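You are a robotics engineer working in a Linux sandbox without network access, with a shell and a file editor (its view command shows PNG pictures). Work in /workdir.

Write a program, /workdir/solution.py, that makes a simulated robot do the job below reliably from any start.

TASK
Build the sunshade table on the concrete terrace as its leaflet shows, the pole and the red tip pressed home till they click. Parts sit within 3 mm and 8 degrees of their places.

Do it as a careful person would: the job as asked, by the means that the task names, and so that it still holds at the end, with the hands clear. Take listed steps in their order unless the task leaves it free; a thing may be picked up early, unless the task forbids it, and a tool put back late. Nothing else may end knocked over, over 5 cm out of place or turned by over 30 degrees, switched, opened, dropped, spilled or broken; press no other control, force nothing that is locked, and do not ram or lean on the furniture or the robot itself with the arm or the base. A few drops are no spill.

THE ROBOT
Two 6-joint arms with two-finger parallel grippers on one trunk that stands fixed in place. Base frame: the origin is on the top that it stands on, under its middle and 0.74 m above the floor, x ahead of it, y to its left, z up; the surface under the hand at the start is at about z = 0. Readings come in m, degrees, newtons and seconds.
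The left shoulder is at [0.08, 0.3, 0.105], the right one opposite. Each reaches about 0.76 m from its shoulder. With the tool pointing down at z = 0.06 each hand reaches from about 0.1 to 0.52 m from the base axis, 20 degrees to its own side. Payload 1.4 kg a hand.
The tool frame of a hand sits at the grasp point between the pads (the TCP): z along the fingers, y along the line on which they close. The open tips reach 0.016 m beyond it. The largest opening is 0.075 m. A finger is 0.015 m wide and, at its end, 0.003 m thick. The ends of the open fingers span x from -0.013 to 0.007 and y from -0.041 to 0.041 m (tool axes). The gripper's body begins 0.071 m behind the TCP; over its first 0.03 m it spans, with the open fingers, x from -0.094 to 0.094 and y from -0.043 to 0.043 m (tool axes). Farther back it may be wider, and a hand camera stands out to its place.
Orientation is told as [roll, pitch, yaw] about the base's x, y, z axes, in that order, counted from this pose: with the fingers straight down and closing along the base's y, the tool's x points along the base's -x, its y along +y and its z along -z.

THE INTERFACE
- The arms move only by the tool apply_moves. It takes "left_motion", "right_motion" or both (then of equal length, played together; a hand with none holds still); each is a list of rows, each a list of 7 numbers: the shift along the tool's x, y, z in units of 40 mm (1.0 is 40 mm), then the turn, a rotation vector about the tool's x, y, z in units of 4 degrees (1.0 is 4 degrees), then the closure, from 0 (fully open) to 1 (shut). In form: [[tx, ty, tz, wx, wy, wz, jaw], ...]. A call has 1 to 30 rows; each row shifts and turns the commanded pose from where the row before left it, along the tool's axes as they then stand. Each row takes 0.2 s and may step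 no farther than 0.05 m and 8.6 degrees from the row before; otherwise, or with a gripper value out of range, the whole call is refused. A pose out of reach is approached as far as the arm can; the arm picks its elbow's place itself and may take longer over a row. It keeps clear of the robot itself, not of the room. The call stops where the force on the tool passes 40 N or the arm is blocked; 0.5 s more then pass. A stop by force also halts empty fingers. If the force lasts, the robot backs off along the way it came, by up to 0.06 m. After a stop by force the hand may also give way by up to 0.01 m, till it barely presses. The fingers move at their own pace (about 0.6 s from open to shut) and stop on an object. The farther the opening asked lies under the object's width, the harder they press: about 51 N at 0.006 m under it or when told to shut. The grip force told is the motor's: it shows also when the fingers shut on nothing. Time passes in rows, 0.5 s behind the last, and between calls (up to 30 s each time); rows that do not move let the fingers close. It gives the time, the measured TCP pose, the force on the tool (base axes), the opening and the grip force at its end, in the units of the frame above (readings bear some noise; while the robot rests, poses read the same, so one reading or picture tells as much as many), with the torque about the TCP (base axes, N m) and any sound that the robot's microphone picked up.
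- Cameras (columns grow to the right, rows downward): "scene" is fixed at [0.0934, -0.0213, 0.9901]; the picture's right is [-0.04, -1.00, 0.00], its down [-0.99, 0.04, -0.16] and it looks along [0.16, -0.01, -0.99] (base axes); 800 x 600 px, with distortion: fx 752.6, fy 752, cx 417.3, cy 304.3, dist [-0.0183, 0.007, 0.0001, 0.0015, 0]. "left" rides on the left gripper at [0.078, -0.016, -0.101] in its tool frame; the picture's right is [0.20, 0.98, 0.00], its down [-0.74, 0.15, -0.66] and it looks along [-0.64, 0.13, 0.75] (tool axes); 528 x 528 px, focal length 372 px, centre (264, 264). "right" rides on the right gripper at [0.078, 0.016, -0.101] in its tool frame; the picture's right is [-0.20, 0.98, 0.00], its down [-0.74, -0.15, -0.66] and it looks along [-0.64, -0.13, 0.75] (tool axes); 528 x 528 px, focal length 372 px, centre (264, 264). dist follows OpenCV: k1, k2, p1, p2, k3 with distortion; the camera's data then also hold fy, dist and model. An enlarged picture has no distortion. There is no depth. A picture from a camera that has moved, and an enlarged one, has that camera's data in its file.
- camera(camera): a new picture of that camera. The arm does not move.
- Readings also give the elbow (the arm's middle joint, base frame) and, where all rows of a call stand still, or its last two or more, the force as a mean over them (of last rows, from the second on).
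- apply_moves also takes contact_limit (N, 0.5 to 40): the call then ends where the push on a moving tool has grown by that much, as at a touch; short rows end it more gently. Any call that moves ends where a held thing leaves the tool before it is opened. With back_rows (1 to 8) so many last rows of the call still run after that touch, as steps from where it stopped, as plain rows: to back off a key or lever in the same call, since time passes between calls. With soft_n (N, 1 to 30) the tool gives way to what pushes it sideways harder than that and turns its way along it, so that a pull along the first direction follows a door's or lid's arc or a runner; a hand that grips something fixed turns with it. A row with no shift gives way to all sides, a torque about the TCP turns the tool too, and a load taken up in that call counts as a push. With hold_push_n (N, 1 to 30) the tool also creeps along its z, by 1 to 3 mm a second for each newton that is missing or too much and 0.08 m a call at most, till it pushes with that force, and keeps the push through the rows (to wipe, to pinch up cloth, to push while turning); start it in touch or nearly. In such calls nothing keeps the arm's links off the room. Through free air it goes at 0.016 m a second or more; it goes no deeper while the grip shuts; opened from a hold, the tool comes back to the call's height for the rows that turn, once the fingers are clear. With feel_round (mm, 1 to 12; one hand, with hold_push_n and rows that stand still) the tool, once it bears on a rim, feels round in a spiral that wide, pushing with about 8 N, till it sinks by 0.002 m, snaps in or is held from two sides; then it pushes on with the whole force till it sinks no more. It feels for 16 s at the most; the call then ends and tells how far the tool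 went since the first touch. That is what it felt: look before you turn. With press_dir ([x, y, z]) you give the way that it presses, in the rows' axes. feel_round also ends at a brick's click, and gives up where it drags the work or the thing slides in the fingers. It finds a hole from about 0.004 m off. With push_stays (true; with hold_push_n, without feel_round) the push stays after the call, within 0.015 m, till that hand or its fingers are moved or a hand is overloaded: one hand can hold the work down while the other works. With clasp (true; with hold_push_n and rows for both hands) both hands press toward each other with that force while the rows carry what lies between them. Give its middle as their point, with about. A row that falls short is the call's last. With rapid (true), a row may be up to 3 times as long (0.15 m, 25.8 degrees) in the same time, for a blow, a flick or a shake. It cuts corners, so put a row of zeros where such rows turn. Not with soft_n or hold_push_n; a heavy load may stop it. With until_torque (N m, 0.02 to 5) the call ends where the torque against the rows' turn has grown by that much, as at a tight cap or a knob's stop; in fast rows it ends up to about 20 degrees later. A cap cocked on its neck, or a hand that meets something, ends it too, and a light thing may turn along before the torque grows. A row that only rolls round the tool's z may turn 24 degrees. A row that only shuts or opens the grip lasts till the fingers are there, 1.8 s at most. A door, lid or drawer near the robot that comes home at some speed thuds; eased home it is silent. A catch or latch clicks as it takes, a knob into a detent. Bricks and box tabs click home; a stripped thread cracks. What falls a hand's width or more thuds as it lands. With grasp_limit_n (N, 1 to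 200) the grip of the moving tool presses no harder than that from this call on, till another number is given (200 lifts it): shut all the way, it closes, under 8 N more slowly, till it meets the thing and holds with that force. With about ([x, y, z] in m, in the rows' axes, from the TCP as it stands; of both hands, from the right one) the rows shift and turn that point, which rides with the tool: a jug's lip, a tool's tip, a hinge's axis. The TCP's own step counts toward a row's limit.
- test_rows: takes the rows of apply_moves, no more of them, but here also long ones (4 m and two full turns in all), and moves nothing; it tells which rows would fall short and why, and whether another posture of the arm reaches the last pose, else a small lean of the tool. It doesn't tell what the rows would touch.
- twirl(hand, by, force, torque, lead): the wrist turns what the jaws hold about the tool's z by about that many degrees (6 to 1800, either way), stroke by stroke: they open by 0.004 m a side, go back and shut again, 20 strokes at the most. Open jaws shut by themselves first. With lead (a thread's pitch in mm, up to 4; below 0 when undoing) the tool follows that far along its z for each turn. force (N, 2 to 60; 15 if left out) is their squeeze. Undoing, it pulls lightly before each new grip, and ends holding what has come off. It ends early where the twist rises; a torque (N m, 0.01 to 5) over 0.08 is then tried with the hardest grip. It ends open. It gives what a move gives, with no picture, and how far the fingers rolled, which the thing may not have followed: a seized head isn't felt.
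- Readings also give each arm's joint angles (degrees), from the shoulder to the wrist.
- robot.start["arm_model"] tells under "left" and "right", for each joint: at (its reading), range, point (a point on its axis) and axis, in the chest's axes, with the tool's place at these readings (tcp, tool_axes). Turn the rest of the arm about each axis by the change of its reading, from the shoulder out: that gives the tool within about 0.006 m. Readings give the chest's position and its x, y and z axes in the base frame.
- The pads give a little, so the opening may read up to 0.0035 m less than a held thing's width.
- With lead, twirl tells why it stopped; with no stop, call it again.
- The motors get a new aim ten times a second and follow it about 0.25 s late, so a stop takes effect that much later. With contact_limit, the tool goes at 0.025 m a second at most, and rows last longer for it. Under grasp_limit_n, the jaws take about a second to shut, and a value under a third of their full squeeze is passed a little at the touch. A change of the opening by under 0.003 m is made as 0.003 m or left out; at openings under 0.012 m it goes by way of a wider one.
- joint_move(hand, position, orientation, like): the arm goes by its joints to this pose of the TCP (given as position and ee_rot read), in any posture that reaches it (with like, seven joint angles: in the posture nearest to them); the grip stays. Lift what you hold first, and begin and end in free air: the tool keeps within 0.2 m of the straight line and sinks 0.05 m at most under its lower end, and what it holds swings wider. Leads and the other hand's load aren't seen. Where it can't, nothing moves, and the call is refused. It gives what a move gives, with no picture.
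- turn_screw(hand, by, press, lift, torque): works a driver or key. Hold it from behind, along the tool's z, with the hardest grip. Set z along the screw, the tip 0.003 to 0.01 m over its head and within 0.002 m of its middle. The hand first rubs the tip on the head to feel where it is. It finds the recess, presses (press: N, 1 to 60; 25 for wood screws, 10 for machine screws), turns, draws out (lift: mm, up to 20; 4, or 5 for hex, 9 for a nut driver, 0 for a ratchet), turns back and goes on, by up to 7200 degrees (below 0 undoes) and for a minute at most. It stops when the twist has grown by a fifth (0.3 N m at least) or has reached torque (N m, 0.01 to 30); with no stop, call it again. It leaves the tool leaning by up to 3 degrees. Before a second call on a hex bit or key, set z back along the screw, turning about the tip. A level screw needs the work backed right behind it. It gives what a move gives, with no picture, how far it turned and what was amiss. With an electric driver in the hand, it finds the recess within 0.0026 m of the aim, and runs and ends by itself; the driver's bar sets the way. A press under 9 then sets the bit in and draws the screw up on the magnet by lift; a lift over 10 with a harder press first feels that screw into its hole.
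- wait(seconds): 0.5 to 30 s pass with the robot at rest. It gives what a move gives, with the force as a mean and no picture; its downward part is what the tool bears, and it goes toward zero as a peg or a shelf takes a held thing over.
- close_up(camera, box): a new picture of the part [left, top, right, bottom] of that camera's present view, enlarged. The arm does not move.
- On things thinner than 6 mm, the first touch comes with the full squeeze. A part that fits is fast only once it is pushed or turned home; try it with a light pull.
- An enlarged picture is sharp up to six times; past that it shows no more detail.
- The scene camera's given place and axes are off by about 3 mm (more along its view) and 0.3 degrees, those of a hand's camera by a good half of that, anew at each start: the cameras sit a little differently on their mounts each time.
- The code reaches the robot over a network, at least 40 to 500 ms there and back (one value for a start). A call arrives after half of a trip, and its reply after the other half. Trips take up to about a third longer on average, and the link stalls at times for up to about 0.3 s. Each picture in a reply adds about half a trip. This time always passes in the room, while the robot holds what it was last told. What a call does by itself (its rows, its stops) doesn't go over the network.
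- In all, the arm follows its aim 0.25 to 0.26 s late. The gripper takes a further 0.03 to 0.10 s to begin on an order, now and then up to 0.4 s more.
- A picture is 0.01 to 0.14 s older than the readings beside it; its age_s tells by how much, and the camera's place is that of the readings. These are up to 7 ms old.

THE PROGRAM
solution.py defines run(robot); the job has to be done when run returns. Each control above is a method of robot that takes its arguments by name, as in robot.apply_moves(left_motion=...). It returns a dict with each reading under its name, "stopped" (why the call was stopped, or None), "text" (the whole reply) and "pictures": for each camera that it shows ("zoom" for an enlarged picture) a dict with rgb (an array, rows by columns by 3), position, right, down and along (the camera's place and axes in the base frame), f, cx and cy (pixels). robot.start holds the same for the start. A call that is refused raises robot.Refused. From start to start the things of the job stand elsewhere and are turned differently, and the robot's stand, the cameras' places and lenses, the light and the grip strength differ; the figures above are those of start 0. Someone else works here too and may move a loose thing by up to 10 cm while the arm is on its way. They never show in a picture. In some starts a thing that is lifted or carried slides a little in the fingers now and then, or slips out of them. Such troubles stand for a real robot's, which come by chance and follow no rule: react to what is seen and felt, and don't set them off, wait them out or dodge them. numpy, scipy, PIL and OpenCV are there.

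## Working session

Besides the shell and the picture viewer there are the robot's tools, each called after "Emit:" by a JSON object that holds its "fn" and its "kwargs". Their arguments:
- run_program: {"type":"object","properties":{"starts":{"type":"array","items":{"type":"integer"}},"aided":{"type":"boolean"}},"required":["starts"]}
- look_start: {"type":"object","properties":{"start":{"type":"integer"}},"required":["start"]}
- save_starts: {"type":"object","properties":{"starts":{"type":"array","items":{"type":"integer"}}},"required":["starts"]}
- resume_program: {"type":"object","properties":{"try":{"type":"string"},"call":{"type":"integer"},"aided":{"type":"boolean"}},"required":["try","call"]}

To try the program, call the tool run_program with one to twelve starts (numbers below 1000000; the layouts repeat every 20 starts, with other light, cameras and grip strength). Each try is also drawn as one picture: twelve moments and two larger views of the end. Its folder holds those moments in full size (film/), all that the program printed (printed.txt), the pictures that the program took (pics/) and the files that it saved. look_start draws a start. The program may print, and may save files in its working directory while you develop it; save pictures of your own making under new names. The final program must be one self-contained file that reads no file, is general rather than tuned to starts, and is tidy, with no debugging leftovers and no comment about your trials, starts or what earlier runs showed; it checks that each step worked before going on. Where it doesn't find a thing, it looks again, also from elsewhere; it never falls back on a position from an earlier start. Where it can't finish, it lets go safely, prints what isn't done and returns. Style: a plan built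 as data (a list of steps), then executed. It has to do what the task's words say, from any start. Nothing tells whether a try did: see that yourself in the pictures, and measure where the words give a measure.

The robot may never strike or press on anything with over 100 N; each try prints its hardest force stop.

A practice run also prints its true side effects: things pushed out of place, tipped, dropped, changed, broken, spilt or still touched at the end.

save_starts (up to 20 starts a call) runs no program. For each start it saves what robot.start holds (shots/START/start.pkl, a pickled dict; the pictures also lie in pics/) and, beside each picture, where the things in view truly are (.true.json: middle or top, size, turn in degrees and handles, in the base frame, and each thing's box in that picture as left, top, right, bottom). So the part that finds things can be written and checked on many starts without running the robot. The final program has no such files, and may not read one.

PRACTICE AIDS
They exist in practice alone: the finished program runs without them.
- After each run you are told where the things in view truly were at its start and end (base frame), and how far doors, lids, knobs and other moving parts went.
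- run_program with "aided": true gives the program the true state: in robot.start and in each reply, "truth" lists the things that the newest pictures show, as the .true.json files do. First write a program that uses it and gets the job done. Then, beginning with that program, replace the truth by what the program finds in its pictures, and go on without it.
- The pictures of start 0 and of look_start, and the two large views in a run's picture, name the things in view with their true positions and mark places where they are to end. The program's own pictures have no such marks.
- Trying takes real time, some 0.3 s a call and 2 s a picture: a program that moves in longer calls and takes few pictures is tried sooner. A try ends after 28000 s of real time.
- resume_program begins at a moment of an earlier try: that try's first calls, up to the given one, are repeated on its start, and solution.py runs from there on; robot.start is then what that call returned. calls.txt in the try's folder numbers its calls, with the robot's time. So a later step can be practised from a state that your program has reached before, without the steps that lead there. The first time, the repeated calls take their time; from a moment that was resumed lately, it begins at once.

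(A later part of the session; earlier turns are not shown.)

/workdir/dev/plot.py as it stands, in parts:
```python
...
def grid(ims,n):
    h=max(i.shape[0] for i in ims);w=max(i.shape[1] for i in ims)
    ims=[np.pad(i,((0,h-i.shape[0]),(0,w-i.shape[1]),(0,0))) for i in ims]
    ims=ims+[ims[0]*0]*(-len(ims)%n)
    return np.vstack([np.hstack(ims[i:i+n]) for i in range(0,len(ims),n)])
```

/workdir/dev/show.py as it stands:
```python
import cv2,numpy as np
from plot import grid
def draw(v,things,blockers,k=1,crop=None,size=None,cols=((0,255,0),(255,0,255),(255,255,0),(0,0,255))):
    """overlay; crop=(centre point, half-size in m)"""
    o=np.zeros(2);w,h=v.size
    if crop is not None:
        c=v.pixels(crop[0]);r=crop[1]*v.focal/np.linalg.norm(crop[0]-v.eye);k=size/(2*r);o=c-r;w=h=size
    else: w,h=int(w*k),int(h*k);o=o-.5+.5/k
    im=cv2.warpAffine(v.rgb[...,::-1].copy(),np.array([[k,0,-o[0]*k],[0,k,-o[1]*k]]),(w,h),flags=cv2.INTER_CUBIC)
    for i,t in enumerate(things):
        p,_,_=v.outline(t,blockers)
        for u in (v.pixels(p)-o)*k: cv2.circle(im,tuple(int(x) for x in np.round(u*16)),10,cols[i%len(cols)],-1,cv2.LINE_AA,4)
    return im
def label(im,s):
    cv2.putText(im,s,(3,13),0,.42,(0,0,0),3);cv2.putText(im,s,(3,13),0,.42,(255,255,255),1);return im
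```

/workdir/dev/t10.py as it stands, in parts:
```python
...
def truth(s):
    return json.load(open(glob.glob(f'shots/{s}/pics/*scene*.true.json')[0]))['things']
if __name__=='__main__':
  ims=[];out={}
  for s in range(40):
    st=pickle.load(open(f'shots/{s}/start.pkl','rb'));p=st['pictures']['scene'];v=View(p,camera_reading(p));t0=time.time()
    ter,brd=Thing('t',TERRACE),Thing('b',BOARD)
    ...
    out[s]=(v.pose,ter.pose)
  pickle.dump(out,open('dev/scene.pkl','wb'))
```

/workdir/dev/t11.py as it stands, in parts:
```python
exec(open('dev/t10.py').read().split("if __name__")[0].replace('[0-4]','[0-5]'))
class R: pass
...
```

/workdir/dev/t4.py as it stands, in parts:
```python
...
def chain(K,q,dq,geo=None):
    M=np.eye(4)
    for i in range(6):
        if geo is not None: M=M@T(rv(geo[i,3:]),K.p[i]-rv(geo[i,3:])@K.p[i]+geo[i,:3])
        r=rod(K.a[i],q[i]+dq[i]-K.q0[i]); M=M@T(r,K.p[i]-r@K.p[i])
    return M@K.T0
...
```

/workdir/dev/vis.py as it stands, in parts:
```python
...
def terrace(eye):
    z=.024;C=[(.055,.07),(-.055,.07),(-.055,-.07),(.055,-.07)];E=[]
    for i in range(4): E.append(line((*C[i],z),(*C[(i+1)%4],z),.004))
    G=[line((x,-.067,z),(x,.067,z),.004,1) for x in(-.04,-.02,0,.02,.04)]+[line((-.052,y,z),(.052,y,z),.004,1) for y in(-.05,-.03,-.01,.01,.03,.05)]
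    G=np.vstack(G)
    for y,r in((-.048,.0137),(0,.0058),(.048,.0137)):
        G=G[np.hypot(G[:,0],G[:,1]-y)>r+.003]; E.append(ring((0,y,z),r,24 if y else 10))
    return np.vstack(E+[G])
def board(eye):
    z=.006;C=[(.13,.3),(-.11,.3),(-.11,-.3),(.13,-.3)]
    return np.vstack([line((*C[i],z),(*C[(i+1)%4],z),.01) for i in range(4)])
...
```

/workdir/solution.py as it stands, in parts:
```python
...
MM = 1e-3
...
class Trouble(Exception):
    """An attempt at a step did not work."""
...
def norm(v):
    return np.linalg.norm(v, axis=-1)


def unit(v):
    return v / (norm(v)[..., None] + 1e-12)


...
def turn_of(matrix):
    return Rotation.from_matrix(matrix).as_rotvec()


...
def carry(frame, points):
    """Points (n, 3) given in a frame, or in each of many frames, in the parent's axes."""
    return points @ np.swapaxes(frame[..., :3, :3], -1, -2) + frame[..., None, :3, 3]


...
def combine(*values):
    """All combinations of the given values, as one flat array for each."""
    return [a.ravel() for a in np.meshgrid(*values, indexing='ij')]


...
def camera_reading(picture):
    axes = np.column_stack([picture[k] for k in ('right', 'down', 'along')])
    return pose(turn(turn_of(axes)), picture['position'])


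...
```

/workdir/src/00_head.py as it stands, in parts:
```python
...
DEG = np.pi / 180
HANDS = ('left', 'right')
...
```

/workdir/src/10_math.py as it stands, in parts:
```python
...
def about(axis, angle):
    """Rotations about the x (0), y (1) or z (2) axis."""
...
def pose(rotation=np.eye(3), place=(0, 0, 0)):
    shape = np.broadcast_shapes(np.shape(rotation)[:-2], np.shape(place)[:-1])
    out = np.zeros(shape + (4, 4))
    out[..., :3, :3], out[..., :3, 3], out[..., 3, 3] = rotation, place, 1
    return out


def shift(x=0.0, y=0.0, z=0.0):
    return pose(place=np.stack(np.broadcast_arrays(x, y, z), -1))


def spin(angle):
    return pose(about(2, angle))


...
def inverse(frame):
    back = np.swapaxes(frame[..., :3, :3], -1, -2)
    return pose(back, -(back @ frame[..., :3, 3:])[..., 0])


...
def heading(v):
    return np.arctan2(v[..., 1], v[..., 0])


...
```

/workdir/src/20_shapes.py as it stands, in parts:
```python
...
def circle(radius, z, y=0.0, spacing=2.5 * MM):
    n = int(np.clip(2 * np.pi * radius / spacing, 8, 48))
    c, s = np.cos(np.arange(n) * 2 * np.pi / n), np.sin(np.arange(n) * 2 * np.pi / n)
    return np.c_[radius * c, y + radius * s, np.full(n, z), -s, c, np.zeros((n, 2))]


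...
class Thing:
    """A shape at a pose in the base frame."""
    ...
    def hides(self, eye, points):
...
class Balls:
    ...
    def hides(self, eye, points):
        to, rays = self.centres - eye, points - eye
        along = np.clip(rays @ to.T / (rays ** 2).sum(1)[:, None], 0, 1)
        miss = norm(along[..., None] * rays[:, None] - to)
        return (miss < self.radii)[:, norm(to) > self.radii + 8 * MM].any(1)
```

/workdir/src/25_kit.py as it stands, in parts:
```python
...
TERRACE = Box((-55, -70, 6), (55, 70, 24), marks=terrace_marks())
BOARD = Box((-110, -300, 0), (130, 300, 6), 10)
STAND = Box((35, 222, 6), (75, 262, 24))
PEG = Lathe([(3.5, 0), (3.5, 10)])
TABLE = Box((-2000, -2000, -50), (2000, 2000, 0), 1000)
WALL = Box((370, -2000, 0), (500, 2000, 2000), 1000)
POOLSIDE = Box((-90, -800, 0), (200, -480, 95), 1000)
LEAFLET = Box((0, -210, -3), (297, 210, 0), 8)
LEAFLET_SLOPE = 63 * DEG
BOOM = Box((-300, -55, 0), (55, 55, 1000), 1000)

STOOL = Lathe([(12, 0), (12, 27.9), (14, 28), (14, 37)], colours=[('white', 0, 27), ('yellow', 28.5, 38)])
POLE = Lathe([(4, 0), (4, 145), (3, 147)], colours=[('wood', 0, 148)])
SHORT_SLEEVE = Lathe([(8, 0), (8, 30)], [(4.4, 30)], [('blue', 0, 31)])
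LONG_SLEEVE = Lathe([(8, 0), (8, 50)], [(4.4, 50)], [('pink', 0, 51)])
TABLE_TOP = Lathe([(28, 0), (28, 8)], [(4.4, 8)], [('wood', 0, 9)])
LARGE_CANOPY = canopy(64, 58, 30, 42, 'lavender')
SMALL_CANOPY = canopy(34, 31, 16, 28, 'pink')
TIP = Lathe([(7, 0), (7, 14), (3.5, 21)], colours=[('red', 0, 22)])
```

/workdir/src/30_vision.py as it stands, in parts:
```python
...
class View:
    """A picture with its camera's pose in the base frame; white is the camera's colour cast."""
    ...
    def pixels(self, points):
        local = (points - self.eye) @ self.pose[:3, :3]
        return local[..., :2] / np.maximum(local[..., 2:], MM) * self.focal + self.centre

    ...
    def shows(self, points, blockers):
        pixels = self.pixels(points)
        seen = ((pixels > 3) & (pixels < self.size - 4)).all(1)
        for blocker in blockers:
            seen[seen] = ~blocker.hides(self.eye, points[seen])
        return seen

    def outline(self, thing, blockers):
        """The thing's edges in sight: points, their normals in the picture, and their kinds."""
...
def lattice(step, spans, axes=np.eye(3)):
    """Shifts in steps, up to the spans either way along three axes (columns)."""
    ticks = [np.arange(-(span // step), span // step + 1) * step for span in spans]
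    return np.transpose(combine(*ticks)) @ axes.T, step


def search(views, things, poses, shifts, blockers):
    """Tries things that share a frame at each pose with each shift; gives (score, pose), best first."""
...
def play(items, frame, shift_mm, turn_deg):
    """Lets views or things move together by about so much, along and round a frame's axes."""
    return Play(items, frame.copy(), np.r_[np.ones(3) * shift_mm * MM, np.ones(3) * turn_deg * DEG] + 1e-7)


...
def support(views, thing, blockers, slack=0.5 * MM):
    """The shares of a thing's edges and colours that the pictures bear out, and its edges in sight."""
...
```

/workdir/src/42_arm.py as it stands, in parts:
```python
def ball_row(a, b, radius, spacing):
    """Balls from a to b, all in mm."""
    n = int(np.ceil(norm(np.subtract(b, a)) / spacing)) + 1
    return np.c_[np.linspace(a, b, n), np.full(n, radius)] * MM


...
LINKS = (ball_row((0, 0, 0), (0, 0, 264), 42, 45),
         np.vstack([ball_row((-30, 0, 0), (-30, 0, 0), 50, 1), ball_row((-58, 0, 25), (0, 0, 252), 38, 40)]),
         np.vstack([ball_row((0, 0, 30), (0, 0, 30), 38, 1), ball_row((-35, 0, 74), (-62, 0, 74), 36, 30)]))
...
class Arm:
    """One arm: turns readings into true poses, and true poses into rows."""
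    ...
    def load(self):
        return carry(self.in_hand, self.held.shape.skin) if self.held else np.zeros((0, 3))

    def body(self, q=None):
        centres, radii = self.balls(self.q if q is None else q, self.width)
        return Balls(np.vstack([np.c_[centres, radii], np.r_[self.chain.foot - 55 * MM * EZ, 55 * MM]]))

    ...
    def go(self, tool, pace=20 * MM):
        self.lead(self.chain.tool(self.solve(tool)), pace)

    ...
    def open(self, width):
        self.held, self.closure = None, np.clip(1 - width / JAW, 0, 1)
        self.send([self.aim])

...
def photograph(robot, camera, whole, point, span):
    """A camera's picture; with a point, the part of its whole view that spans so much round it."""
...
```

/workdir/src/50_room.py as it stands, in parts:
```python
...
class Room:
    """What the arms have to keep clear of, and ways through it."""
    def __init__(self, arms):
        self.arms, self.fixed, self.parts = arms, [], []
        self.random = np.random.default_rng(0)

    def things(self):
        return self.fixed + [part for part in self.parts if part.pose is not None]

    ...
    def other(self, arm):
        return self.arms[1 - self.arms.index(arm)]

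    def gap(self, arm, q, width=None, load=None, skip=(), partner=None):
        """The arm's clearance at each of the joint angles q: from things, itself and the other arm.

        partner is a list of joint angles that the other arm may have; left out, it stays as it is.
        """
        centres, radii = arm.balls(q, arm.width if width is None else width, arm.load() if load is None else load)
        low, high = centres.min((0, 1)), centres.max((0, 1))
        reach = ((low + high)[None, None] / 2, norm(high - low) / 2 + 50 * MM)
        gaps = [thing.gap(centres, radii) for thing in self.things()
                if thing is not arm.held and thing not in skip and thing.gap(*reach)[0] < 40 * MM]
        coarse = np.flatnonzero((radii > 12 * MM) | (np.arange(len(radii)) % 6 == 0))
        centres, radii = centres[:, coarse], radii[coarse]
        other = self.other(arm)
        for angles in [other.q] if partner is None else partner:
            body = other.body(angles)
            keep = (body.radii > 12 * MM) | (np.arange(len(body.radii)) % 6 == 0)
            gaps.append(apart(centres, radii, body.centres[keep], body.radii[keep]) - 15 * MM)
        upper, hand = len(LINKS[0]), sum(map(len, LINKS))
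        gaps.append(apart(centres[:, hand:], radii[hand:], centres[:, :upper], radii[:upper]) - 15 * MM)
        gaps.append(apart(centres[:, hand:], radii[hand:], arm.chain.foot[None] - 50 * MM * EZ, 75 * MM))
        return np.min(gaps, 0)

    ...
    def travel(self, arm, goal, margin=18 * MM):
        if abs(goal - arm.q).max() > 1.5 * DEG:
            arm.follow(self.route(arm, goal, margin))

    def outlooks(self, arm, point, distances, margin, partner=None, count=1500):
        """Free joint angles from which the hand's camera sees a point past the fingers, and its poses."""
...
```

View /workdir/view/a.png

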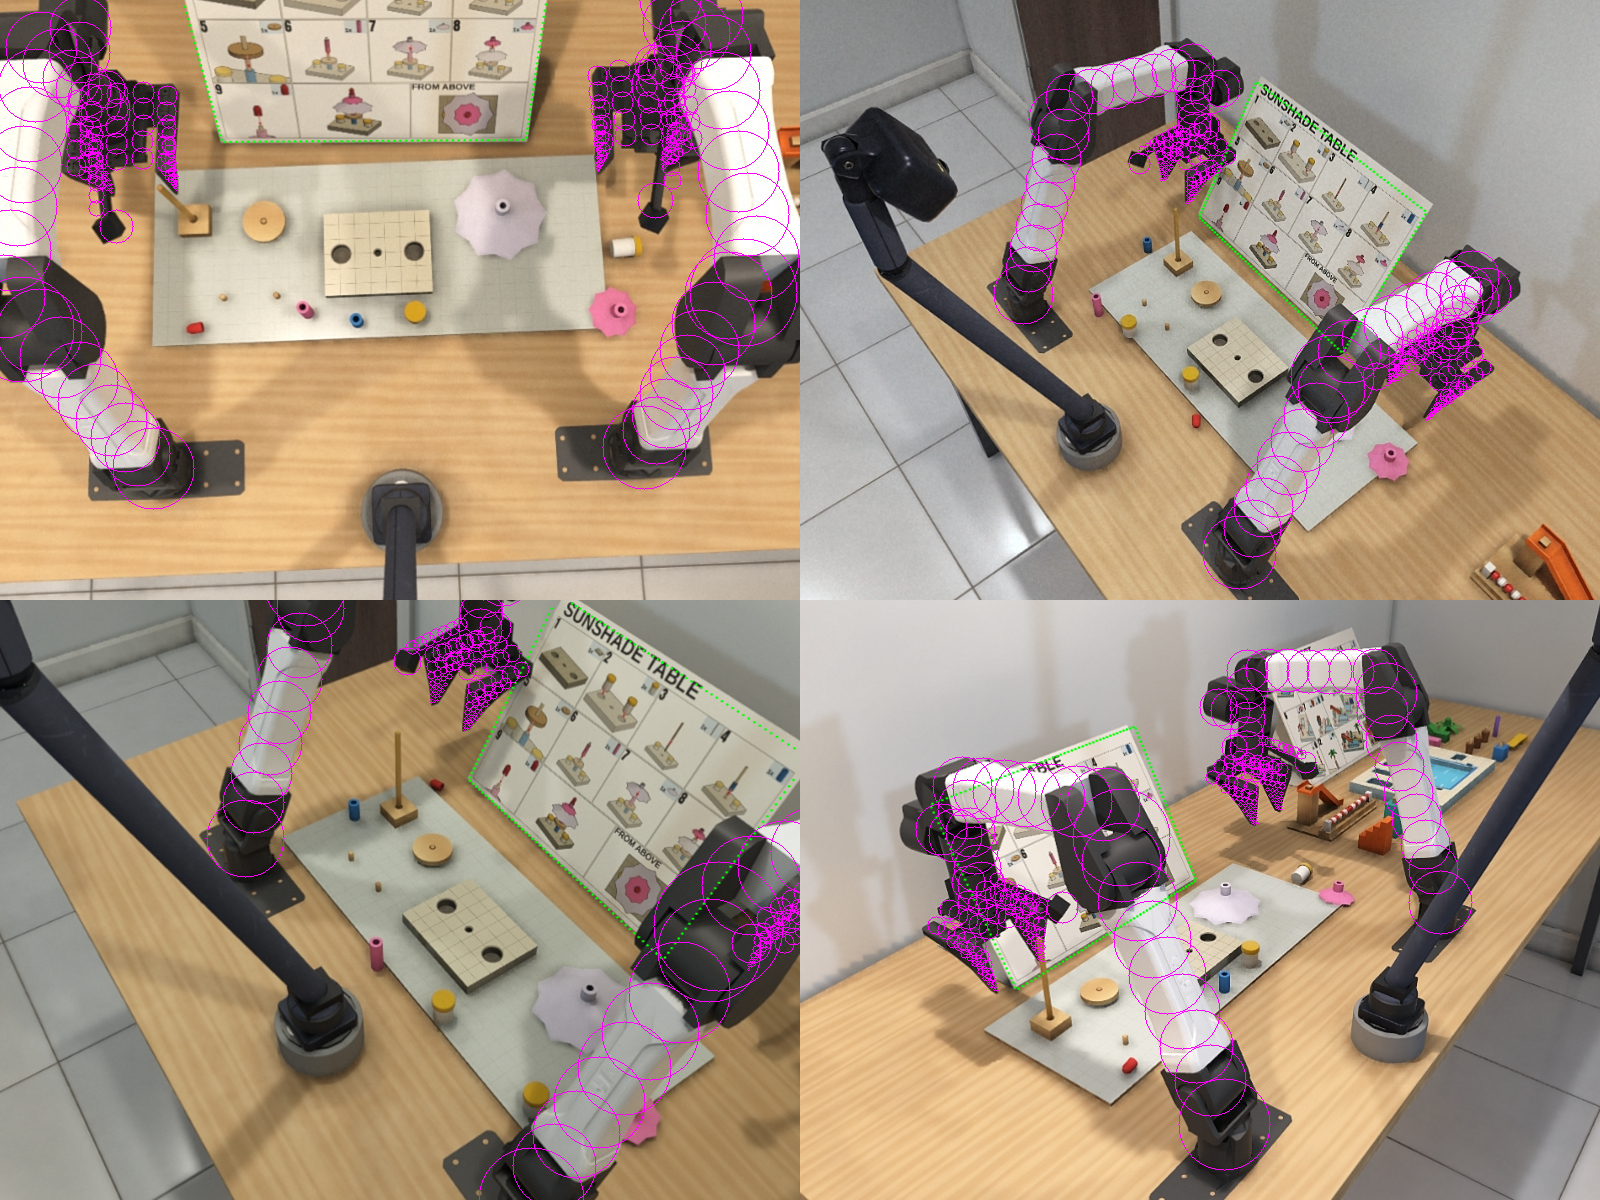

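```bash
cd /workdir; cat > dev/t12.py <<'E'
exec(open('dev/t10.py').read().split("if __name__")[0].replace('[0-4]','[0-5]'))
class R: pass
S=pickle.load(open('dev/scene.pkl','rb'));ims=[]
for s in range(40):
    st=pickle.load(open(f'shots/{s}/start.pkl','rb'));p=st['pictures']['scene'];v=View(p,S[s][0]);r=R();r.start=st;site=S[s][1]
    T=[t for t in truth(s) if 'leaflet' in t['name']][0]
    B=[Arm(r,h).body() for h in HANDS];t0=time.time()
    L=Thing('l',Box((0,-210,-3),(295,210,0),8))
    res=search([v],[L],site@shift(.175)@spin(np.arange(-8,8.1,1)*DEG)@pose(about(1,-65*DEG)),lattice(.003,(.04,.16,0),site[:3,:3]),B)
    L.pose=res[0][1]
    F=pose(site[:3,:3],L.pose[:3,3])
    fit([v],[L],[play([L],F,(5,5,3),(0,2,2))],B,(3,2,2))
    T0=shift(*T['centre'][:2],0)@spin((T['yaw']+90)*DEG)@shift(-.0965)
    D=inverse(T0)@L.pose
    print(s,'%.2f'%res[0][0],D[:3,3]*1e3,'slope %.1f yaw %.1f'%(np.arcsin(D[2,0])/DEG,heading(D[:,1])/DEG-90),np.round(support([v],L,B),2),'%.1fs'%(time.time()-t0))
    if s in(2,6): ims.append(draw(v,[L],B))
cv2.imwrite('view/a.png',grid(ims,2))
E
python3 dev/t12.py
```

```text
0 0.68 [-2.9 -0.9  2.3] slope 62.1 yaw -0.2 [  0.9   0.  102. ] 0.7s
1 0.57 [ 5.8 -2.3 -0.3] slope 64.3 yaw 0.1 [ 1.  0. 83.] 0.6s
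2 0.40 [27.1 10.7 -0.6] slope 64.6 yaw 0.4 [  0.6   0.  152. ] 0.4sTraceback (most recent call last):
  File "/workdir/dev/t12.py", line 6, in <module>
    T=[t for t in truth(s) if 'leaflet' in t['name']][0]
      ~~~~~~~~~~~~~~~~~~~~~~~~~~~~~~~~~~~~~~~~~~~~~~~^^^
IndexError: list index out of range
```

```bash
cd /workdir; sed -i "s/    T=\[t for t in truth(s) if 'leaflet' in t\['name'\]\]\[0\]/    T=[t for t in truth(s) if 'table leaflet' in t['name']]\n    if not T: continue\n    T=T[0]/" dev/t12.py; python3 dev/t12.py | head -24
```

```text
0 0.68 [-2.9 -0.9  2.3] slope 62.1 yaw -0.2 [  0.9   0.  102. ] 0.5s
1 0.57 [ 5.8 -2.3 -0.3] slope 64.3 yaw 0.1 [ 1.  0. 83.] 0.4s
2 0.40 [27.1 10.7 -0.6] slope 64.6 yaw 0.4 [  0.6   0.  152. ] 0.4s
4 0.49 [12.9 -0.4 -0.8] slope 63.2 yaw 1.6 [  0.6   0.  101. ] 0.6s
5 0.44 [27.4  0.8  0.1] slope 63.8 yaw -0.1 [  0.7   0.  129. ] 0.4s
6 0.40 [17.6 -0.3  1.1] slope 63.7 yaw 0.5 [  0.6   0.  126. ] 0.4s
7 0.61 [ 5.2 -1.5  3.8] slope 61.8 yaw 0.4 [  0.9   0.  111. ] 0.7s
8 0.45 [16.  -0.9  1.6] slope 63.4 yaw 0.4 [  0.6   0.  128. ] 0.4s
9 0.50 [-29.2 -27.5   0.3] slope 63.9 yaw 0.9 [  0.7   0.  118. ] 0.5s
10 0.53 [-3.1 -2.1 -2.6] slope 65.8 yaw -0.6 [  0.7   0.  158. ] 0.4s
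11 0.43 [20.8  1.3  1.4] slope 64.4 yaw -0.1 [  0.6   0.  126. ] 0.4s
12 0.49 [-6.  -2.8  1.7] slope 64.7 yaw -1.3 [  0.6   0.  145. ] 0.4s
13 0.56 [-1.6  1.9  0.1] slope 65.4 yaw -1.5 [ 0.7  0.  76. ] 0.5s
14 0.45 [18.1 -8.  -0.1] slope 63.9 yaw 1.9 [  0.5   0.  168. ] 0.5s
15 0.41 [17.9 11.3  0.4] slope 65.1 yaw 0.7 [  0.7   0.  128. ] 0.4s
16 0.44 [25.4 -9.2 -0.8] slope 63.7 yaw 0.4 [  0.7   0.  122. ] 0.5s
17 0.44 [16.6  1.6 -0.9] slope 64.3 yaw 0.7 [  0.7   0.  118. ] 0.3s
18 0.39 [-17.4   4.9   0.2] slope 65.0 yaw 4.1 [  0.4   0.  142. ] 0.4s
19 0.48 [21.8 -1.5  0.5] slope 64.5 yaw 0.4 [  0.6   0.  147. ] 0.4s
20 0.54 [10.2  3.4  2.3] slope 64.8 yaw 2.3 [ 0.5  0.  95. ] 0.5s
21 0.46 [ 4.  -4.7 -0.3] slope 64.4 yaw -0.2 [ 0.9  0.  91. ] 0.4s
22 0.40 [-36.1 -67.9   0.1] slope 63.8 yaw 0.9 [  0.6   0.  123. ] 0.4s
23 0.44 [23.3  1.5 -0.7] slope 64.3 yaw 0.6 [  0.5   0.  134. ] 0.5s
24 0.54 [ 5.   0.6 -1.6] slope 63.9 yaw 0.3 [  0.7   0.  137. ] 0.4s
```

```bash
cd /workdir; cat > dev/t12b.py <<'E'
exec(open('dev/t10.py').read().split("if __name__")[0].replace('[0-4]','[0-5]'))
S=pickle.load(open('dev/scene.pkl','rb'));ims=[]
for s in (2,12,14,10,22,18):
    st=pickle.load(open(f'shots/{s}/start.pkl','rb'));p=st['pictures']['scene'];v=View(p,S[s][0]);site=S[s][1]
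    T=[t for t in truth(s) if 'table leaflet' in t['name']][0];tt=[t for t in truth(s) if 'terrace' in t['name']][0]
    c=np.array(T['centre'][:2])-tt['centre'][:2]+site[:2,3]
    L=Thing('l',Box((0,-210,-3),(290,210,0),8),shift(*c,0)@spin((T['yaw']+90)*DEG)@shift(-.0965)@pose(about(1,-66*DEG)))
    ims.append(draw(v,[L],[],crop=(L.middle,.3),size=500))
cv2.imwrite('view/a.png',grid(ims,3))
E
python3 dev/t12b.py
```

```text
(no output)
```

View /workdir/view/a.png

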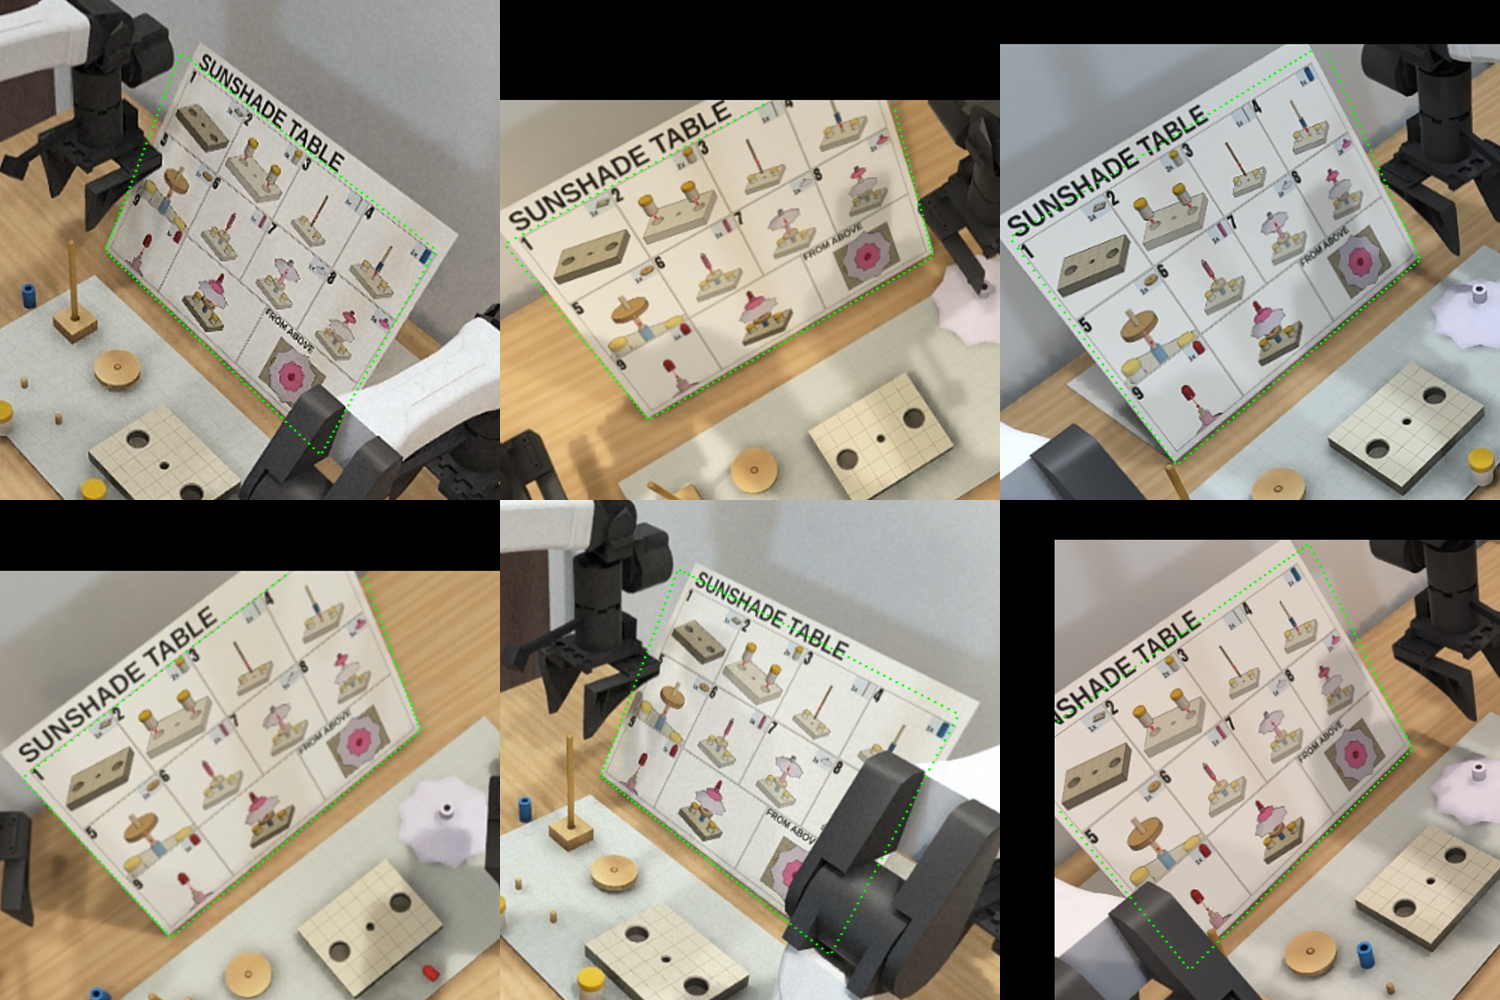

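```bash
cd /workdir; sed -i 's/(295,210,0),8))/(305,210,0),8))/; s/-65\*DEG/-60*DEG/' dev/t12.py; python3 dev/t12.py | cut -c1-80
```

```text
0 0.69 [-4.2 -0.6  5.7] slope 60.9 yaw -0.2 [  1.   0. 102.] 0.5s
1 0.58 [ 5.6 -1.8  0. ] slope 60.2 yaw 0.2 [ 0.9  0.  86. ] 0.5s
2 0.56 [5.4 4.5 0.5] slope 61.4 yaw 0.5 [  0.9   0.  154. ] 0.4s
4 0.60 [ 9.9 -3.9 -2.6] slope 59.6 yaw -0.2 [  0.9   0.  112. ] 0.5s
5 0.62 [ 7.3  2.  -0.9] slope 60.4 yaw -0.3 [  0.9   0.  133. ] 0.4s
6 0.57 [-5.8 -2.6  2.3] slope 59.7 yaw 0.5 [  0.7   0.  131. ] 0.4s
7 0.64 [ 4.2 -1.5  6. ] slope 60.9 yaw 0.4 [  1.   0. 111.] 0.6s
8 0.59 [-4.7 -2.3  1.6] slope 60.1 yaw 0.4 [  0.8   0.  129. ] 0.3s
9 0.62 [ 7.3 10.8 -4.2] slope 60.2 yaw -0.1 [  1.   0. 121.] 0.3s
10 0.66 [ 0.8 -2.   4.3] slope 61.0 yaw -0.4 [  1.   0. 154.] 0.4s
11 0.65 [ 2.9  6.4 -2.6] slope 60.5 yaw -0.2 [  0.9   0.  128. ] 0.3s
12 0.64 [ 3.8 -3.1  4.3] slope 61.4 yaw 0.3 [  1.   0. 141.] 0.4s
13 0.57 [-4.3  1.2  0.2] slope 60.2 yaw -0.6 [ 0.9  0.  76. ] 0.4s
14 0.65 [-0.   1.9 -0. ] slope 58.8 yaw -1.4 [  0.7   0.  172. ] 0.4s
15 0.56 [-2.9 18.8 -2.8] slope 60.5 yaw 0.6 [  0.9   0.  132. ] 0.4s
16 0.53 [ 6.1 -1.2 -0.7] slope 61.2 yaw 0.4 [  0.9   0.  127. ] 0.4s
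17 0.58 [-3.3  2.8 -2.6] slope 60.5 yaw 0.6 [  1.   0. 125.] 0.4s
18 0.56 [-4.2 -2.   3. ] slope 59.8 yaw -0.1 [  0.9   0.  138. ] 0.5s
19 0.59 [ 3.2 -3.3 -0.9] slope 61.8 yaw 0.5 [  0.9   0.  150. ] 0.4s
20 0.59 [ 5.5 -1.2 -1.6] slope 59.5 yaw -0.8 [  0.9   0.  109. ] 0.6s
21 0.49 [ 3.7 -3.9  0.3] slope 60.0 yaw -0.1 [ 1.  0. 85.] 0.4s
22 0.53 [   4.8 -102.3   -4.8] slope 60.1 yaw 0.5 [  0.9   0.  122. ] 0.4s
23 0.61 [ 6.2  1.  -4.3] slope 60.3 yaw 0.6 [  1.   0. 136.] 0.5s
24 0.69 [2.7 0.9 3.5] slope 61.3 yaw 0.3 [  1.   0. 130.] 0.4s
25 0.62 [  8.5 -11.2  -5.2] slope 60.1 yaw -0.5 [  1.   0. 129.] 0.3s
26 0.62 [ 9.3 -3.6  2.9] slope 61.2 yaw 0.5 [ 0.9  0.  97. ] 0.5s
27 0.62 [-2.3  2.9 -0.1] slope 60.0 yaw 0.3 [  0.8   0.  119. ] 0.3s
28 0.64 [-0.8 -4.2  1.3] slope 60.0 yaw 0.1 [  0.7   0.  173. ] 0.4s
29 0.64 [ 1.9 -4.2  3.5] slope 61.4 yaw -0.3 [  1.   0. 137.] 0.3s
30 0.66 [-3.2  1.5  3.1] slope 60.0 yaw -0.5 [  1.   0. 180.] 0.4s
32 0.64 [3.  0.4 3.4] slope 61.4 yaw 0.4 [  1.   0. 152.] 0.4s
33 0.60 [ 0.3 -2.1  0. ] slope 60.2 yaw -0.7 [ 1.  0. 80.] 0.4s
34 0.65 [3.3 0.8 3.7] slope 61.3 yaw -0.5 [  1.   0. 145.] 0.4s
35 0.57 [ 4.1 10.6 -3.3] slope 60.4 yaw 0.4 [  0.9   0.  125. ] 0.3s
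36 0.52 [  2.5 -12.4  -1.4] slope 59.7 yaw -0.8 [  0.8   0.  139. ] 0.5s
37 0.58 [ 1.8  0.4 -3.6] slope 60.2 yaw 0.3 [  1.   0. 121.] 0.3s
38 0.62 [-2.2 -6.3  3.5] slope 59.7 yaw -0.3 [  0.8   0.  180. ] 0.4s
39 0.55 [ 5.7  3.4 -4.4] slope 60.3 yaw 0.2 [  1.   0. 127.] 0.4s
```

```bash
cd /workdir; df -h . | tail -1; du -sh runs shots
python3 - <<'E'
import re
s=open('src/25_kit.py').read()
s=s.replace("LEAFLET = Box((0, -210, -3), (297, 210, 0), 8)\nLEAFLET_SLOPE = 63 * DEG\n","LEAFLET = Box((0, -210, -3), (305, 210, 0), 8)\nLEAFLET_ROOM = Box((-5, -220, -15), (312, 220, 4), 1000)\nLEAFLET_SLOPE = 60 * DEG\nCLUTTER = Box((0, -500, 0), (700, 500, 60), 1000)\n")
open('src/25_kit.py','w').write(s)
s=open('src/42_arm.py').read()
s=s.replace("ball_row((-30, 0, 0), (-30, 0, 0), 50, 1)","ball_row((-5, 0, -5), (-45, 0, 5), 52, 50)")
open('src/42_arm.py','w').write(s)
E
cat > src/60_setup.py <<'E'

# ---------------------------------------------------------------- getting ready

class Bench:
    """The robot at its work place: finds the site, and calibrates cameras and arms on the terrace."""

    def __init__(self, robot):
        self.robot = robot
        self.arms = [Arm(robot, hand) for hand in HANDS]
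        self.room = Room(self.arms)
        self.terrace, self.board = Thing('terrace', TERRACE), Thing('board', BOARD)
        self.leaflet = Thing('leaflet', LEAFLET_ROOM)
        picture = robot.start['pictures']['scene']
        self.scene = View(picture, camera_reading(picture))
        self.rests = {}

    def look(self, point=None, span=None):
        """A picture from the scene camera, enlarged round a point if one is given."""
        view = View(photograph(self.robot, 'scene', self.scene, point, span), self.scene.pose, self.scene.white)
        if point is None:
            self.scene = view
        return view

    def find_site(self):
        """Finds board, terrace and leaflet in the last scene picture; tells whether it shows them."""
        view, pair = self.scene, [self.terrace, self.board]
        bodies = [arm.body() for arm in self.arms]
        rough = search([view], pair, shift(0.3) @ spin(np.arange(-75, 76, 3) * DEG),
                       lattice(6 * MM, (0.18, 0.24, 0)), [])[0][1]
        self.terrace.pose = self.board.pose = search([view], pair, rough @ spin(np.arange(-2, 3) * DEG),
                                                     lattice(1.5 * MM, (8 * MM, 8 * MM, 0)), bodies)[0][1]
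        fit([view], pair, [play(pair, self.board.pose, (10, 10, 0), (0, 0, 3)), play([view], view.pose, 4, 0.3)],
            pair + bodies)
        site = self.board.pose
        leaning = site @ shift(0.175) @ spin(np.arange(-8, 9) * DEG) @ pose(about(1, -LEAFLET_SLOPE))
        self.leaflet.pose = search([view], [Thing('leaflet', LEAFLET)], leaning,
                                   lattice(3 * MM, (0.04, 0.16, 0), site[:3, :3]), bodies)[0][1]
        self.room.fixed = [self.terrace, self.board, self.leaflet, Thing('table', TABLE, np.eye(4)),
                           Thing('boom', BOOM, np.eye(4)), Thing('stand', STAND, site), Thing('wall', WALL, site),
                           Thing('poolside', POOLSIDE, site)]
        self.room.fixed += [Thing('peg', PEG, site @ shift(*np.array(at) * MM)) for at in PEGS]
        return support([view], self.board, pair + bodies)[0] > 0.5

    def choose_rests(self):
        """Ranks folded postures of each arm by how little of the table they hide from the scene camera."""
        spots = np.transpose(combine(np.arange(0.12, 0.56, 0.03), np.arange(-0.42, 0.43, 0.03), 0.02))
        spots = spots[self.scene.shows(spots, [])]
        weight = np.exp(-norm(spots - self.terrace.middle) / 0.3)
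        for arm in self.arms:
            swing, fold = combine(np.arange(-10, 121, 10) * DEG, range(len(FOLDS)))
            q = np.c_[swing * np.sign(arm.chain.foot[1]), FOLDS[fold] * DEG, np.zeros((len(fold), 2))]
            hidden = np.array([weight[arm.body(angles).hides(self.scene.eye, spots)].sum() for angles in q])
            order = np.argsort(hidden + 1.5 * abs(swing - 20 * DEG))
            self.rests[arm] = q[order[self.room.gap(arm, q[order], partner=[]) > 25 * MM]]

    def rest(self, *arms, margin=18 * MM):
        for arm in arms or self.arms:
            self.room.travel(arm, self.rests[arm][0], margin)

    def whiten(self, view):
        """The colour cast of a view's camera, from the board."""
        spots = np.transpose(combine(np.arange(-100, 121, 20) * MM, np.arange(-290, 291, 20) * MM, 6 * MM))
        spots = carry(self.board.pose, spots)
        x, y = view.pixels(spots[view.shows(spots, self.room.blockers())]).astype(int).T
        return view.rgb[y, x] / BOARD_COLOUR

    def calibrate(self, arm):
        """Looks at the terrace from many sides and fits the arm's errors to what it sees."""
        pair, tried, casts = [self.terrace, self.board], [], []
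        for count in range(16):
            known = len(arm.sightings)
            margin = (22 if known > 1 else 45) * MM
            q, cameras = self.room.outlooks(arm, self.terrace.middle, (0.2, 0.4) if known > 1 else (0.27, 0.33), margin)
            steep = unit(cameras[:, :3, 3] - self.terrace.middle)[:, 2]
            q, steep = q[steep > 0.5], steep[steep > 0.5]
            if not len(q):
                continue
            if known:
                merit = norm((q[:, None] - np.array(tried)) * [1.5, 1, 1, 1, 1, 0.7]).min(1)
            else:
                merit = steep - norm(q[:, 4:]) + self.room.random.normal(0, 0.1 * count, len(q))
            tried.append(q[merit.argmax()])
            self.room.travel(arm, tried[-1], margin)
            view, blockers = arm.look(), self.room.blockers()
            span = (40, 20, 15)[known] * MM if known < 3 else 10 * MM
            swings = self.terrace.pose @ spin(np.arange(-6, 7, 2) * DEG * (1 if known < 2 else 0.3))
            found = search([view], pair, swings, lattice(span / 14, (span, span, span / 5), view.pose[:3, :3]), blockers)
            view.pose = self.terrace.pose @ inverse(found[0][1]) @ view.pose
            fit([view], [self.terrace], [play([view], self.terrace.pose, 10, 3)], blockers, (6, 4, 3))
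            covariance = fit([view], pair, [play([view], self.terrace.pose, 10, 3)], blockers, (5, 3, 2, 2))
            edges, _, seen = support([view], self.terrace, blockers)
            off = inverse(self.terrace.pose) @ arm.tool @ arm.mount @ inverse(view.pose) @ self.terrace.pose  #D
            log('cal', arm.hand, arm.q / DEG, 'edges %.2f %d' % (edges, seen), 'pred', off[:3, 3] / MM, turn_of(off[:3, :3]) / DEG)  #D
            if edges > 0.65 and seen > 150:
                arm.calibrate(view.pose, self.terrace.pose, covariance)
                casts.append(self.whiten(view))
            else:  #D
                snap('cal', [view], pair, blockers)  #D
            if len(arm.sightings) == 9:
                break
        if len(arm.sightings) < 5:
            raise Trouble('the %s camera does not make out the terrace' % arm.hand)
        arm.white = np.median(np.vstack(casts), 0)
        log('errors', arm.errors[:3] / MM, arm.errors[3:12] / DEG, arm.errors[12:15] / MM, arm.errors[15:18] / DEG, arm.errors[18], arm.white)  #D

    def prepare(self):
        for arm in self.arms:
            arm.go(shift(z=65 * MM) @ arm.tool @ pose(about(1, -15 * DEG)))
        for _ in range(2):
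            self.look()
            if self.find_site():
                break
        unknown = [Thing('clutter', CLUTTER, np.eye(4)), Thing('pole', POLE, self.board.pose @ POLE_HOME)]
        self.room.fixed += unknown
        self.choose_rests()
        self.rest(margin=40 * MM)
        self.look()
        if not self.find_site():
            raise Trouble('the terrace is not to be seen')
        self.scene.white = np.median(self.whiten(self.scene), 0)
        snap('site', [self.scene], [self.terrace, self.board, Thing('l', LEAFLET, self.leaflet.pose)], self.room.blockers())  #D
        unknown[1].pose = self.board.pose @ POLE_HOME
        self.room.fixed.append(unknown[1])
        self.room.unseen = unknown[:1]
        for arm in self.arms:
            self.calibrate(arm)
            self.rest(arm)
        self.room.fixed.pop()
        self.room.unseen = []

E
python3 - <<'E'
s=open('/workdir/src/25_kit.py').read()
s=s.replace("TABLE = Box","PEGS = (-50, 135, 6), (-50, 205, 6), (50, 150, 6)\nPOLE_HOME = shift(55 * MM, 242 * MM, 10 * MM)\nTOP_HOME = shift(50 * MM, 150 * MM, 11 * MM)\nBOARD_COLOUR = np.array([186, 186, 172])\nTABLE = Box")
open('/workdir/src/25_kit.py','w').write(s)
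s=open('/workdir/src/50_room.py').read()
s=s.replace("self.arms, self.fixed, self.parts = arms, [], []","self.arms, self.fixed, self.parts, self.unseen = arms, [], [], []")
s=s.replace("for thing in self.things()\n","for thing in self.things() + self.unseen\n")
s=s.replace("SIGHT =","FOLDS = np.array([(-35, 100, 85), (-60, 125, 70), (-75, 145, 45)])\nSIGHT =")
open('/workdir/src/50_room.py','w').write(s)
E
cat > dev/hooks.py <<'E'

# ---------------------------------------------------------------- development hooks
import pickle, time, os, traceback
np.set_printoptions(precision=1, suppress=True, linewidth=220)
DEV = dict(calls=[], snaps=0, t0=time.time(), out='.')
def log(*a):
    print('[%d %.0fs]' % (len(DEV['calls']), time.process_time()), *a, flush=True)
def overlay(v, things, blockers, crop=None, size=420):
    o = np.zeros(2); w, h = v.size; k = 1
    if crop is not None:
        c = v.pixels(crop[0]); r = crop[1] * v.focal / norm(crop[0] - v.eye); k = size / (2 * r); o = c - r; w = h = size
    im = cv2.warpAffine(v.rgb[..., ::-1].copy(), np.array([[k, 0, -o[0] * k], [0, k, -o[1] * k]]), (int(w), int(h)), flags=cv2.INTER_CUBIC)
    for i, t in enumerate(things):
        for u in (v.pixels(v.outline(t, blockers)[0]) - o) * k:
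            cv2.circle(im, tuple(int(x) for x in np.round(u * 16)), 8, ((0, 255, 0), (255, 255, 0), (255, 0, 255))[min(i, 2)], -1, cv2.LINE_AA, 4)
    return im
def snap(tag, views, things, blockers, crop=None):
    ims = [overlay(v, things, blockers, crop) for v in views]; h = max(i.shape[0] for i in ims)
    os.makedirs(DEV['out'] + '/snap', exist_ok=True)
    cv2.imwrite('%s/snap/%04d_%s.jpg' % (DEV['out'], len(DEV['calls']), tag.replace(' ', '_')), np.hstack([np.pad(i, ((0, h - i.shape[0]), (0, 0), (0, 0))) for i in ims]), [1, 92])
class Recorder:
    def __init__(s, robot):
        s.robot, s.start, s.Refused = robot, robot.start, robot.Refused
    def __getattr__(s, name):
        def call(**k):
            r = getattr(s.robot, name)(**k)
            keep = dict(r)
            keep['pictures'] = {c: dict(p, rgb=cv2.imencode('.png', np.asarray(p['rgb']))[1]) for c, p in r.get('pictures', {}).items()}
            DEV['calls'].append((name, k, keep))
            return r
        return call
plain_run = run
def run(robot):
    rec = Recorder(robot)
    try: plain_run(rec)
    except Exception: traceback.print_exc(); print(traceback.format_exc())
    finally: pickle.dump((robot.start, DEV['calls']), open('rec.pkl', 'wb'))
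E
cat > build.py <<'E'
import glob,sys,re
mode=sys.argv[1] if len(sys.argv)>1 else 'dev'
extra=sys.argv[2:]
files=sorted(glob.glob('/workdir/src/*.py'))
src=''.join(open(f).read() for f in files)
if mode=='final':
    src=''.join(l for l in src.splitlines(True) if not l.rstrip().endswith('#D')).rstrip()+'\n'
else:
    src+=''.join(open(f).read() for f in extra)+open('/workdir/dev/hooks.py').read()
open('/workdir/solution.py' if mode!='lib' else '/workdir/dev/lib.py','w').write(src)
compile(src,'solution','exec');print(mode,len(src.splitlines()),'lines')
E
cat > dev/exp3.py <<'E'
def run(robot):
    b=Bench(robot); b.prepare()
    shots=[]
    tr=robot.start['truth']
    off=b.terrace.pose[:2,3]-[t for t in tr if t['name']=='concrete terrace'][0]['centre'][:2]
    S={'toy stool':STOOL,'short paper sleeve':SHORT_SLEEVE,'long paper sleeve':LONG_SLEEVE,'round table top':TABLE_TOP,'large canopy':LARGE_CANOPY,'small canopy':SMALL_CANOPY,'bamboo pole':POLE,'sunshade tip':TIP}
    for t in tr:
        if t['name'] in S:
            sh=S[t['name']]; b.room.parts.append(Thing(t['name'],sh,shift(*(np.array(t['centre'])+np.r_[off,0]))@spin(t['yaw']*DEG)@shift(z=-sh.height/2)))
    for p in b.room.parts+[b.terrace]:
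        pt=p.middle; arm=b.arms[0] if pt[1]>0 else b.arms[1]
        if b.room.other(arm).q[1]>-30*DEG: b.rest(b.room.other(arm))
        for want in(0.1,.9):
            q,cams=b.room.outlooks(arm,pt,(.17,.25),.02,count=4000)
            if not len(q): continue
            i=abs(unit(cams[:,:3,3]-pt)[:,2]-want).argmin()
            b.room.travel(arm,q[i])
            v=arm.look(); z=arm.look(pt,max(.06,norm(p.shape.high-p.shape.low)*.9))
            shots.append((p.name,p.pose,v,z,arm.body()))
    b.rest()
    pickle.dump((shots,b.terrace.pose),open('shots.pkl','wb')) if 0 else pickle.dump(([(n,P,[dict(rgb=w.rgb,f=w.focal,cx=w.centre[0]+.5,cy=w.centre[1]+.5,pose=w.pose,white=w.white) for w in(v,z)],np.c_[B.centres,B.radii]) for n,P,v,z,B in shots],b.terrace.pose),open('shots.pkl','wb'))
E
python3 build.py dev dev/exp3.py
```

```text
/dev/vda        252G  2.2G   80G   3% /
561M	runs
175M	shots
dev 1038 lines
```

Emit:
{"fn": "run_program", "kwargs": {"starts": [0], "aided": true}}

```text
start 0: the program ran to its end; ended at 4 s after 3 calls; force stops 0; side effects: none; picture: runs/011_start0/film.png
truly, at the start (base frame, m): toy stool middle [0.247, -0.026, 0.025], turned -84.0 degrees; toy stool middle [0.327, -0.31, 0.013], turned -153.0 degrees; short paper sleeve middle [0.241, 0.05, 0.021], turned 106.0 degrees; round table top middle [0.38, 0.17, 0.015], turned -90.0 degrees; long paper sleeve middle [0.256, 0.115, 0.031], turned 121.0 degrees; large canopy middle [0.38, -0.147, 0.027], turned -90.0 degrees; small canopy middle [0.241, -0.289, 0.018], turned 42.0 degrees; bamboo pole middle [0.385, 0.262, 0.084], turned 90.0 degrees; sunshade tip middle [0.241, 0.262, 0.013], turned 106.0 degrees; tower staircase middle [0.275, -0.5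, 0.035], turned -90.0 degrees; water chute middle [0.438, -0.567, 0.048], turned -90.0 degrees; wooden parts holder middle [0.41, -0.575, 0.044], turned -90.0 degrees; beaded lane line middle [0.375, -0.575, 0.023], turned -90.0 degrees; sunshade work board middle [0.34, 0.02, 0.012], turned -90.0 degrees; concrete terrace middle [0.33, 0.02, 0.015], turned -90.0 degrees; sunshade table leaflet middle [0.586, 0.017, 0.133], turned -92.0 degrees
truly, at the end (base frame, m): toy stool middle [0.247, -0.026, 0.025], turned -84.0 degrees; toy stool middle [0.327, -0.31, 0.013], turned -153.0 degrees; short paper sleeve middle [0.241, 0.05, 0.021], turned 106.0 degrees; round table top middle [0.38, 0.17, 0.015], turned -90.0 degrees; long paper sleeve middle [0.256, 0.115, 0.031], turned 121.0 degrees; large canopy middle [0.38, -0.147, 0.027], turned -90.0 degrees; small canopy middle [0.241, -0.289, 0.018], turned 42.0 degrees; bamboo pole middle [0.385, 0.262, 0.084], turned 90.0 degrees; sunshade tip middle [0.241, 0.262, 0.013], turned 106.0 degrees; water chute middle [0.438, -0.567, 0.048], turned -90.0 degrees; wooden parts holder middle [0.41, -0.575, 0.044], turned -90.0 degrees; beaded lane line middle [0.375, -0.575, 0.023], turned -90.0 degrees; sunshade work board middle [0.34, 0.02, 0.012], turned -90.0 degrees; concrete terrace middle [0.33, 0.02, 0.015], turned -90.0 degrees; slide tower middle [0.275, -0.58, 0.041], turned -90.0 degrees; sunshade table leaflet middle [0.586, 0.017, 0.133], turned -92.0 degrees
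Traceback (most recent call last):
  File "solution.py", line 1036, in run
    try: plain_run(rec)
         ~~~~~~~~~^^^^^
  File "solution.py", line 982, in run
    b=Bench(robot); b.prepare()
                    ~~~~~~~~~^^
  File "solution.py", line 966, in prepare
    self.rest(margin=40 * MM)
    ~~~~~~~~~^^^^^^^^^^^^^^^^
  File "solution.py", line 908, in rest
    self.room.travel(arm, self.rests[arm][0], margin)
                          ~~~~~~~~~~~~~~~^^^
IndexError: index 0 is out of bounds for axis 0 with size 0
Traceback (most recent call last):
  File "solution.py", line 1036, in run
    try: plain_run(rec)
         ~~~~~~~~~^^^^^
  File "solution.py", line 982, in run
    b=Bench(robot); b.prepare()
                    ~~~~~~~~~^^
  File "solution.py", line 966, in prepare
    self.rest(margin=40 * MM)
    ~~~~~~~~~^^^^^^^^^^^^^^^^
  File "solution.py", line 908, in rest
    self.room.travel(arm, self.rests[arm][0], margin)
                          ~~~~~~~~~~~~~~~^^^
IndexError: index 0 is out of bounds for axis 0 with size 0
```

```bash
cd /workdir; wc -l src/*; python3 - <<'E'
s=open('/workdir/src/25_kit.py').read()
s=s.replace("CLUTTER = Box((0, -500, 0), (700, 500, 60), 1000)","CLUTTER = Box((140, -500, 0), (700, 500, 60), 1000)")
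open('/workdir/src/25_kit.py','w').write(s)
E
cat > dev/replay.py <<'E'
"""replay.py RUN [extra.py]: runs the present source on a recorded try; goes on with ideal moves after its end"""
import sys,pickle,subprocess,os,cv2,numpy as np
def load(run):
    st,calls=pickle.load(open(run+'/rec.pkl','rb'));return st,calls
def decode(r):
    r=dict(r);r['pictures']={c:dict(p,rgb=cv2.imdecode(p['rgb'],1)) for c,p in r['pictures'].items()};return r
class End(BaseException): pass
class Replay:
    class Refused(Exception): pass
    def __init__(s,run,stop=None): s.start,s.calls=load(run);s.i=0;s.stop=stop or len(s.calls)
    def __getattr__(s,name):
        def call(**k):
            if s.i>=s.stop: raise End('end of record')
            n,kk,r=s.calls[s.i]
            if n!=name or set(k)!=set(kk): raise End('diverged at %d: %s %s for %s %s'%(s.i,name,list(k),n,list(kk)))
            s.i+=1;return decode(r)
        return call
if __name__=='__main__':
    subprocess.run(['python3','/workdir/build.py','lib']+sys.argv[2:]);sys.path.insert(0,'/workdir/dev')
    import lib
    lib.DEV['out']='/workdir/view'
    rec=lib.Recorder(Replay(sys.argv[1]))
    try: lib.plain_run(rec)
    except End as e: print(e)
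E
python3 dev/replay.py runs/011_start0 dev/exp3.py
```

```text
   22 src/00_head.py
   87 src/10_math.py
  135 src/20_shapes.py
   56 src/25_kit.py
  195 src/30_vision.py
   64 src/40_chain.py
  185 src/42_arm.py
  106 src/50_room.py
  130 src/60_setup.py
  980 total
lib 1038 linesTraceback (most recent call last):
  File "/workdir/dev/replay.py", line 23, in <module>
    try: lib.plain_run(rec)
         ~~~~~~~~~~~~~^^^^^
  File "/workdir/dev/lib.py", line 982, in run
    b=Bench(robot); b.prepare()
                    ~~~~~~~~~^^
  File "/workdir/dev/lib.py", line 966, in prepare
    self.rest(margin=40 * MM)
    ~~~~~~~~~^^^^^^^^^^^^^^^^
  File "/workdir/dev/lib.py", line 908, in rest
    self.room.travel(arm, self.rests[arm][0], margin)
    ~~~~~~~~~~~~~~~~^^^^^^^^^^^^^^^^^^^^^^^^^^^^^^^^^
  File "/workdir/dev/lib.py", line 830, in travel
    arm.follow(self.route(arm, goal, margin))
               ~~~~~~~~~~^^^^^^^^^^^^^^^^^^^
  File "/workdir/dev/lib.py", line 819, in route
    raise Trouble('no free way for the %s arm' % arm.hand)
lib.Trouble: no free way for the left arm
```

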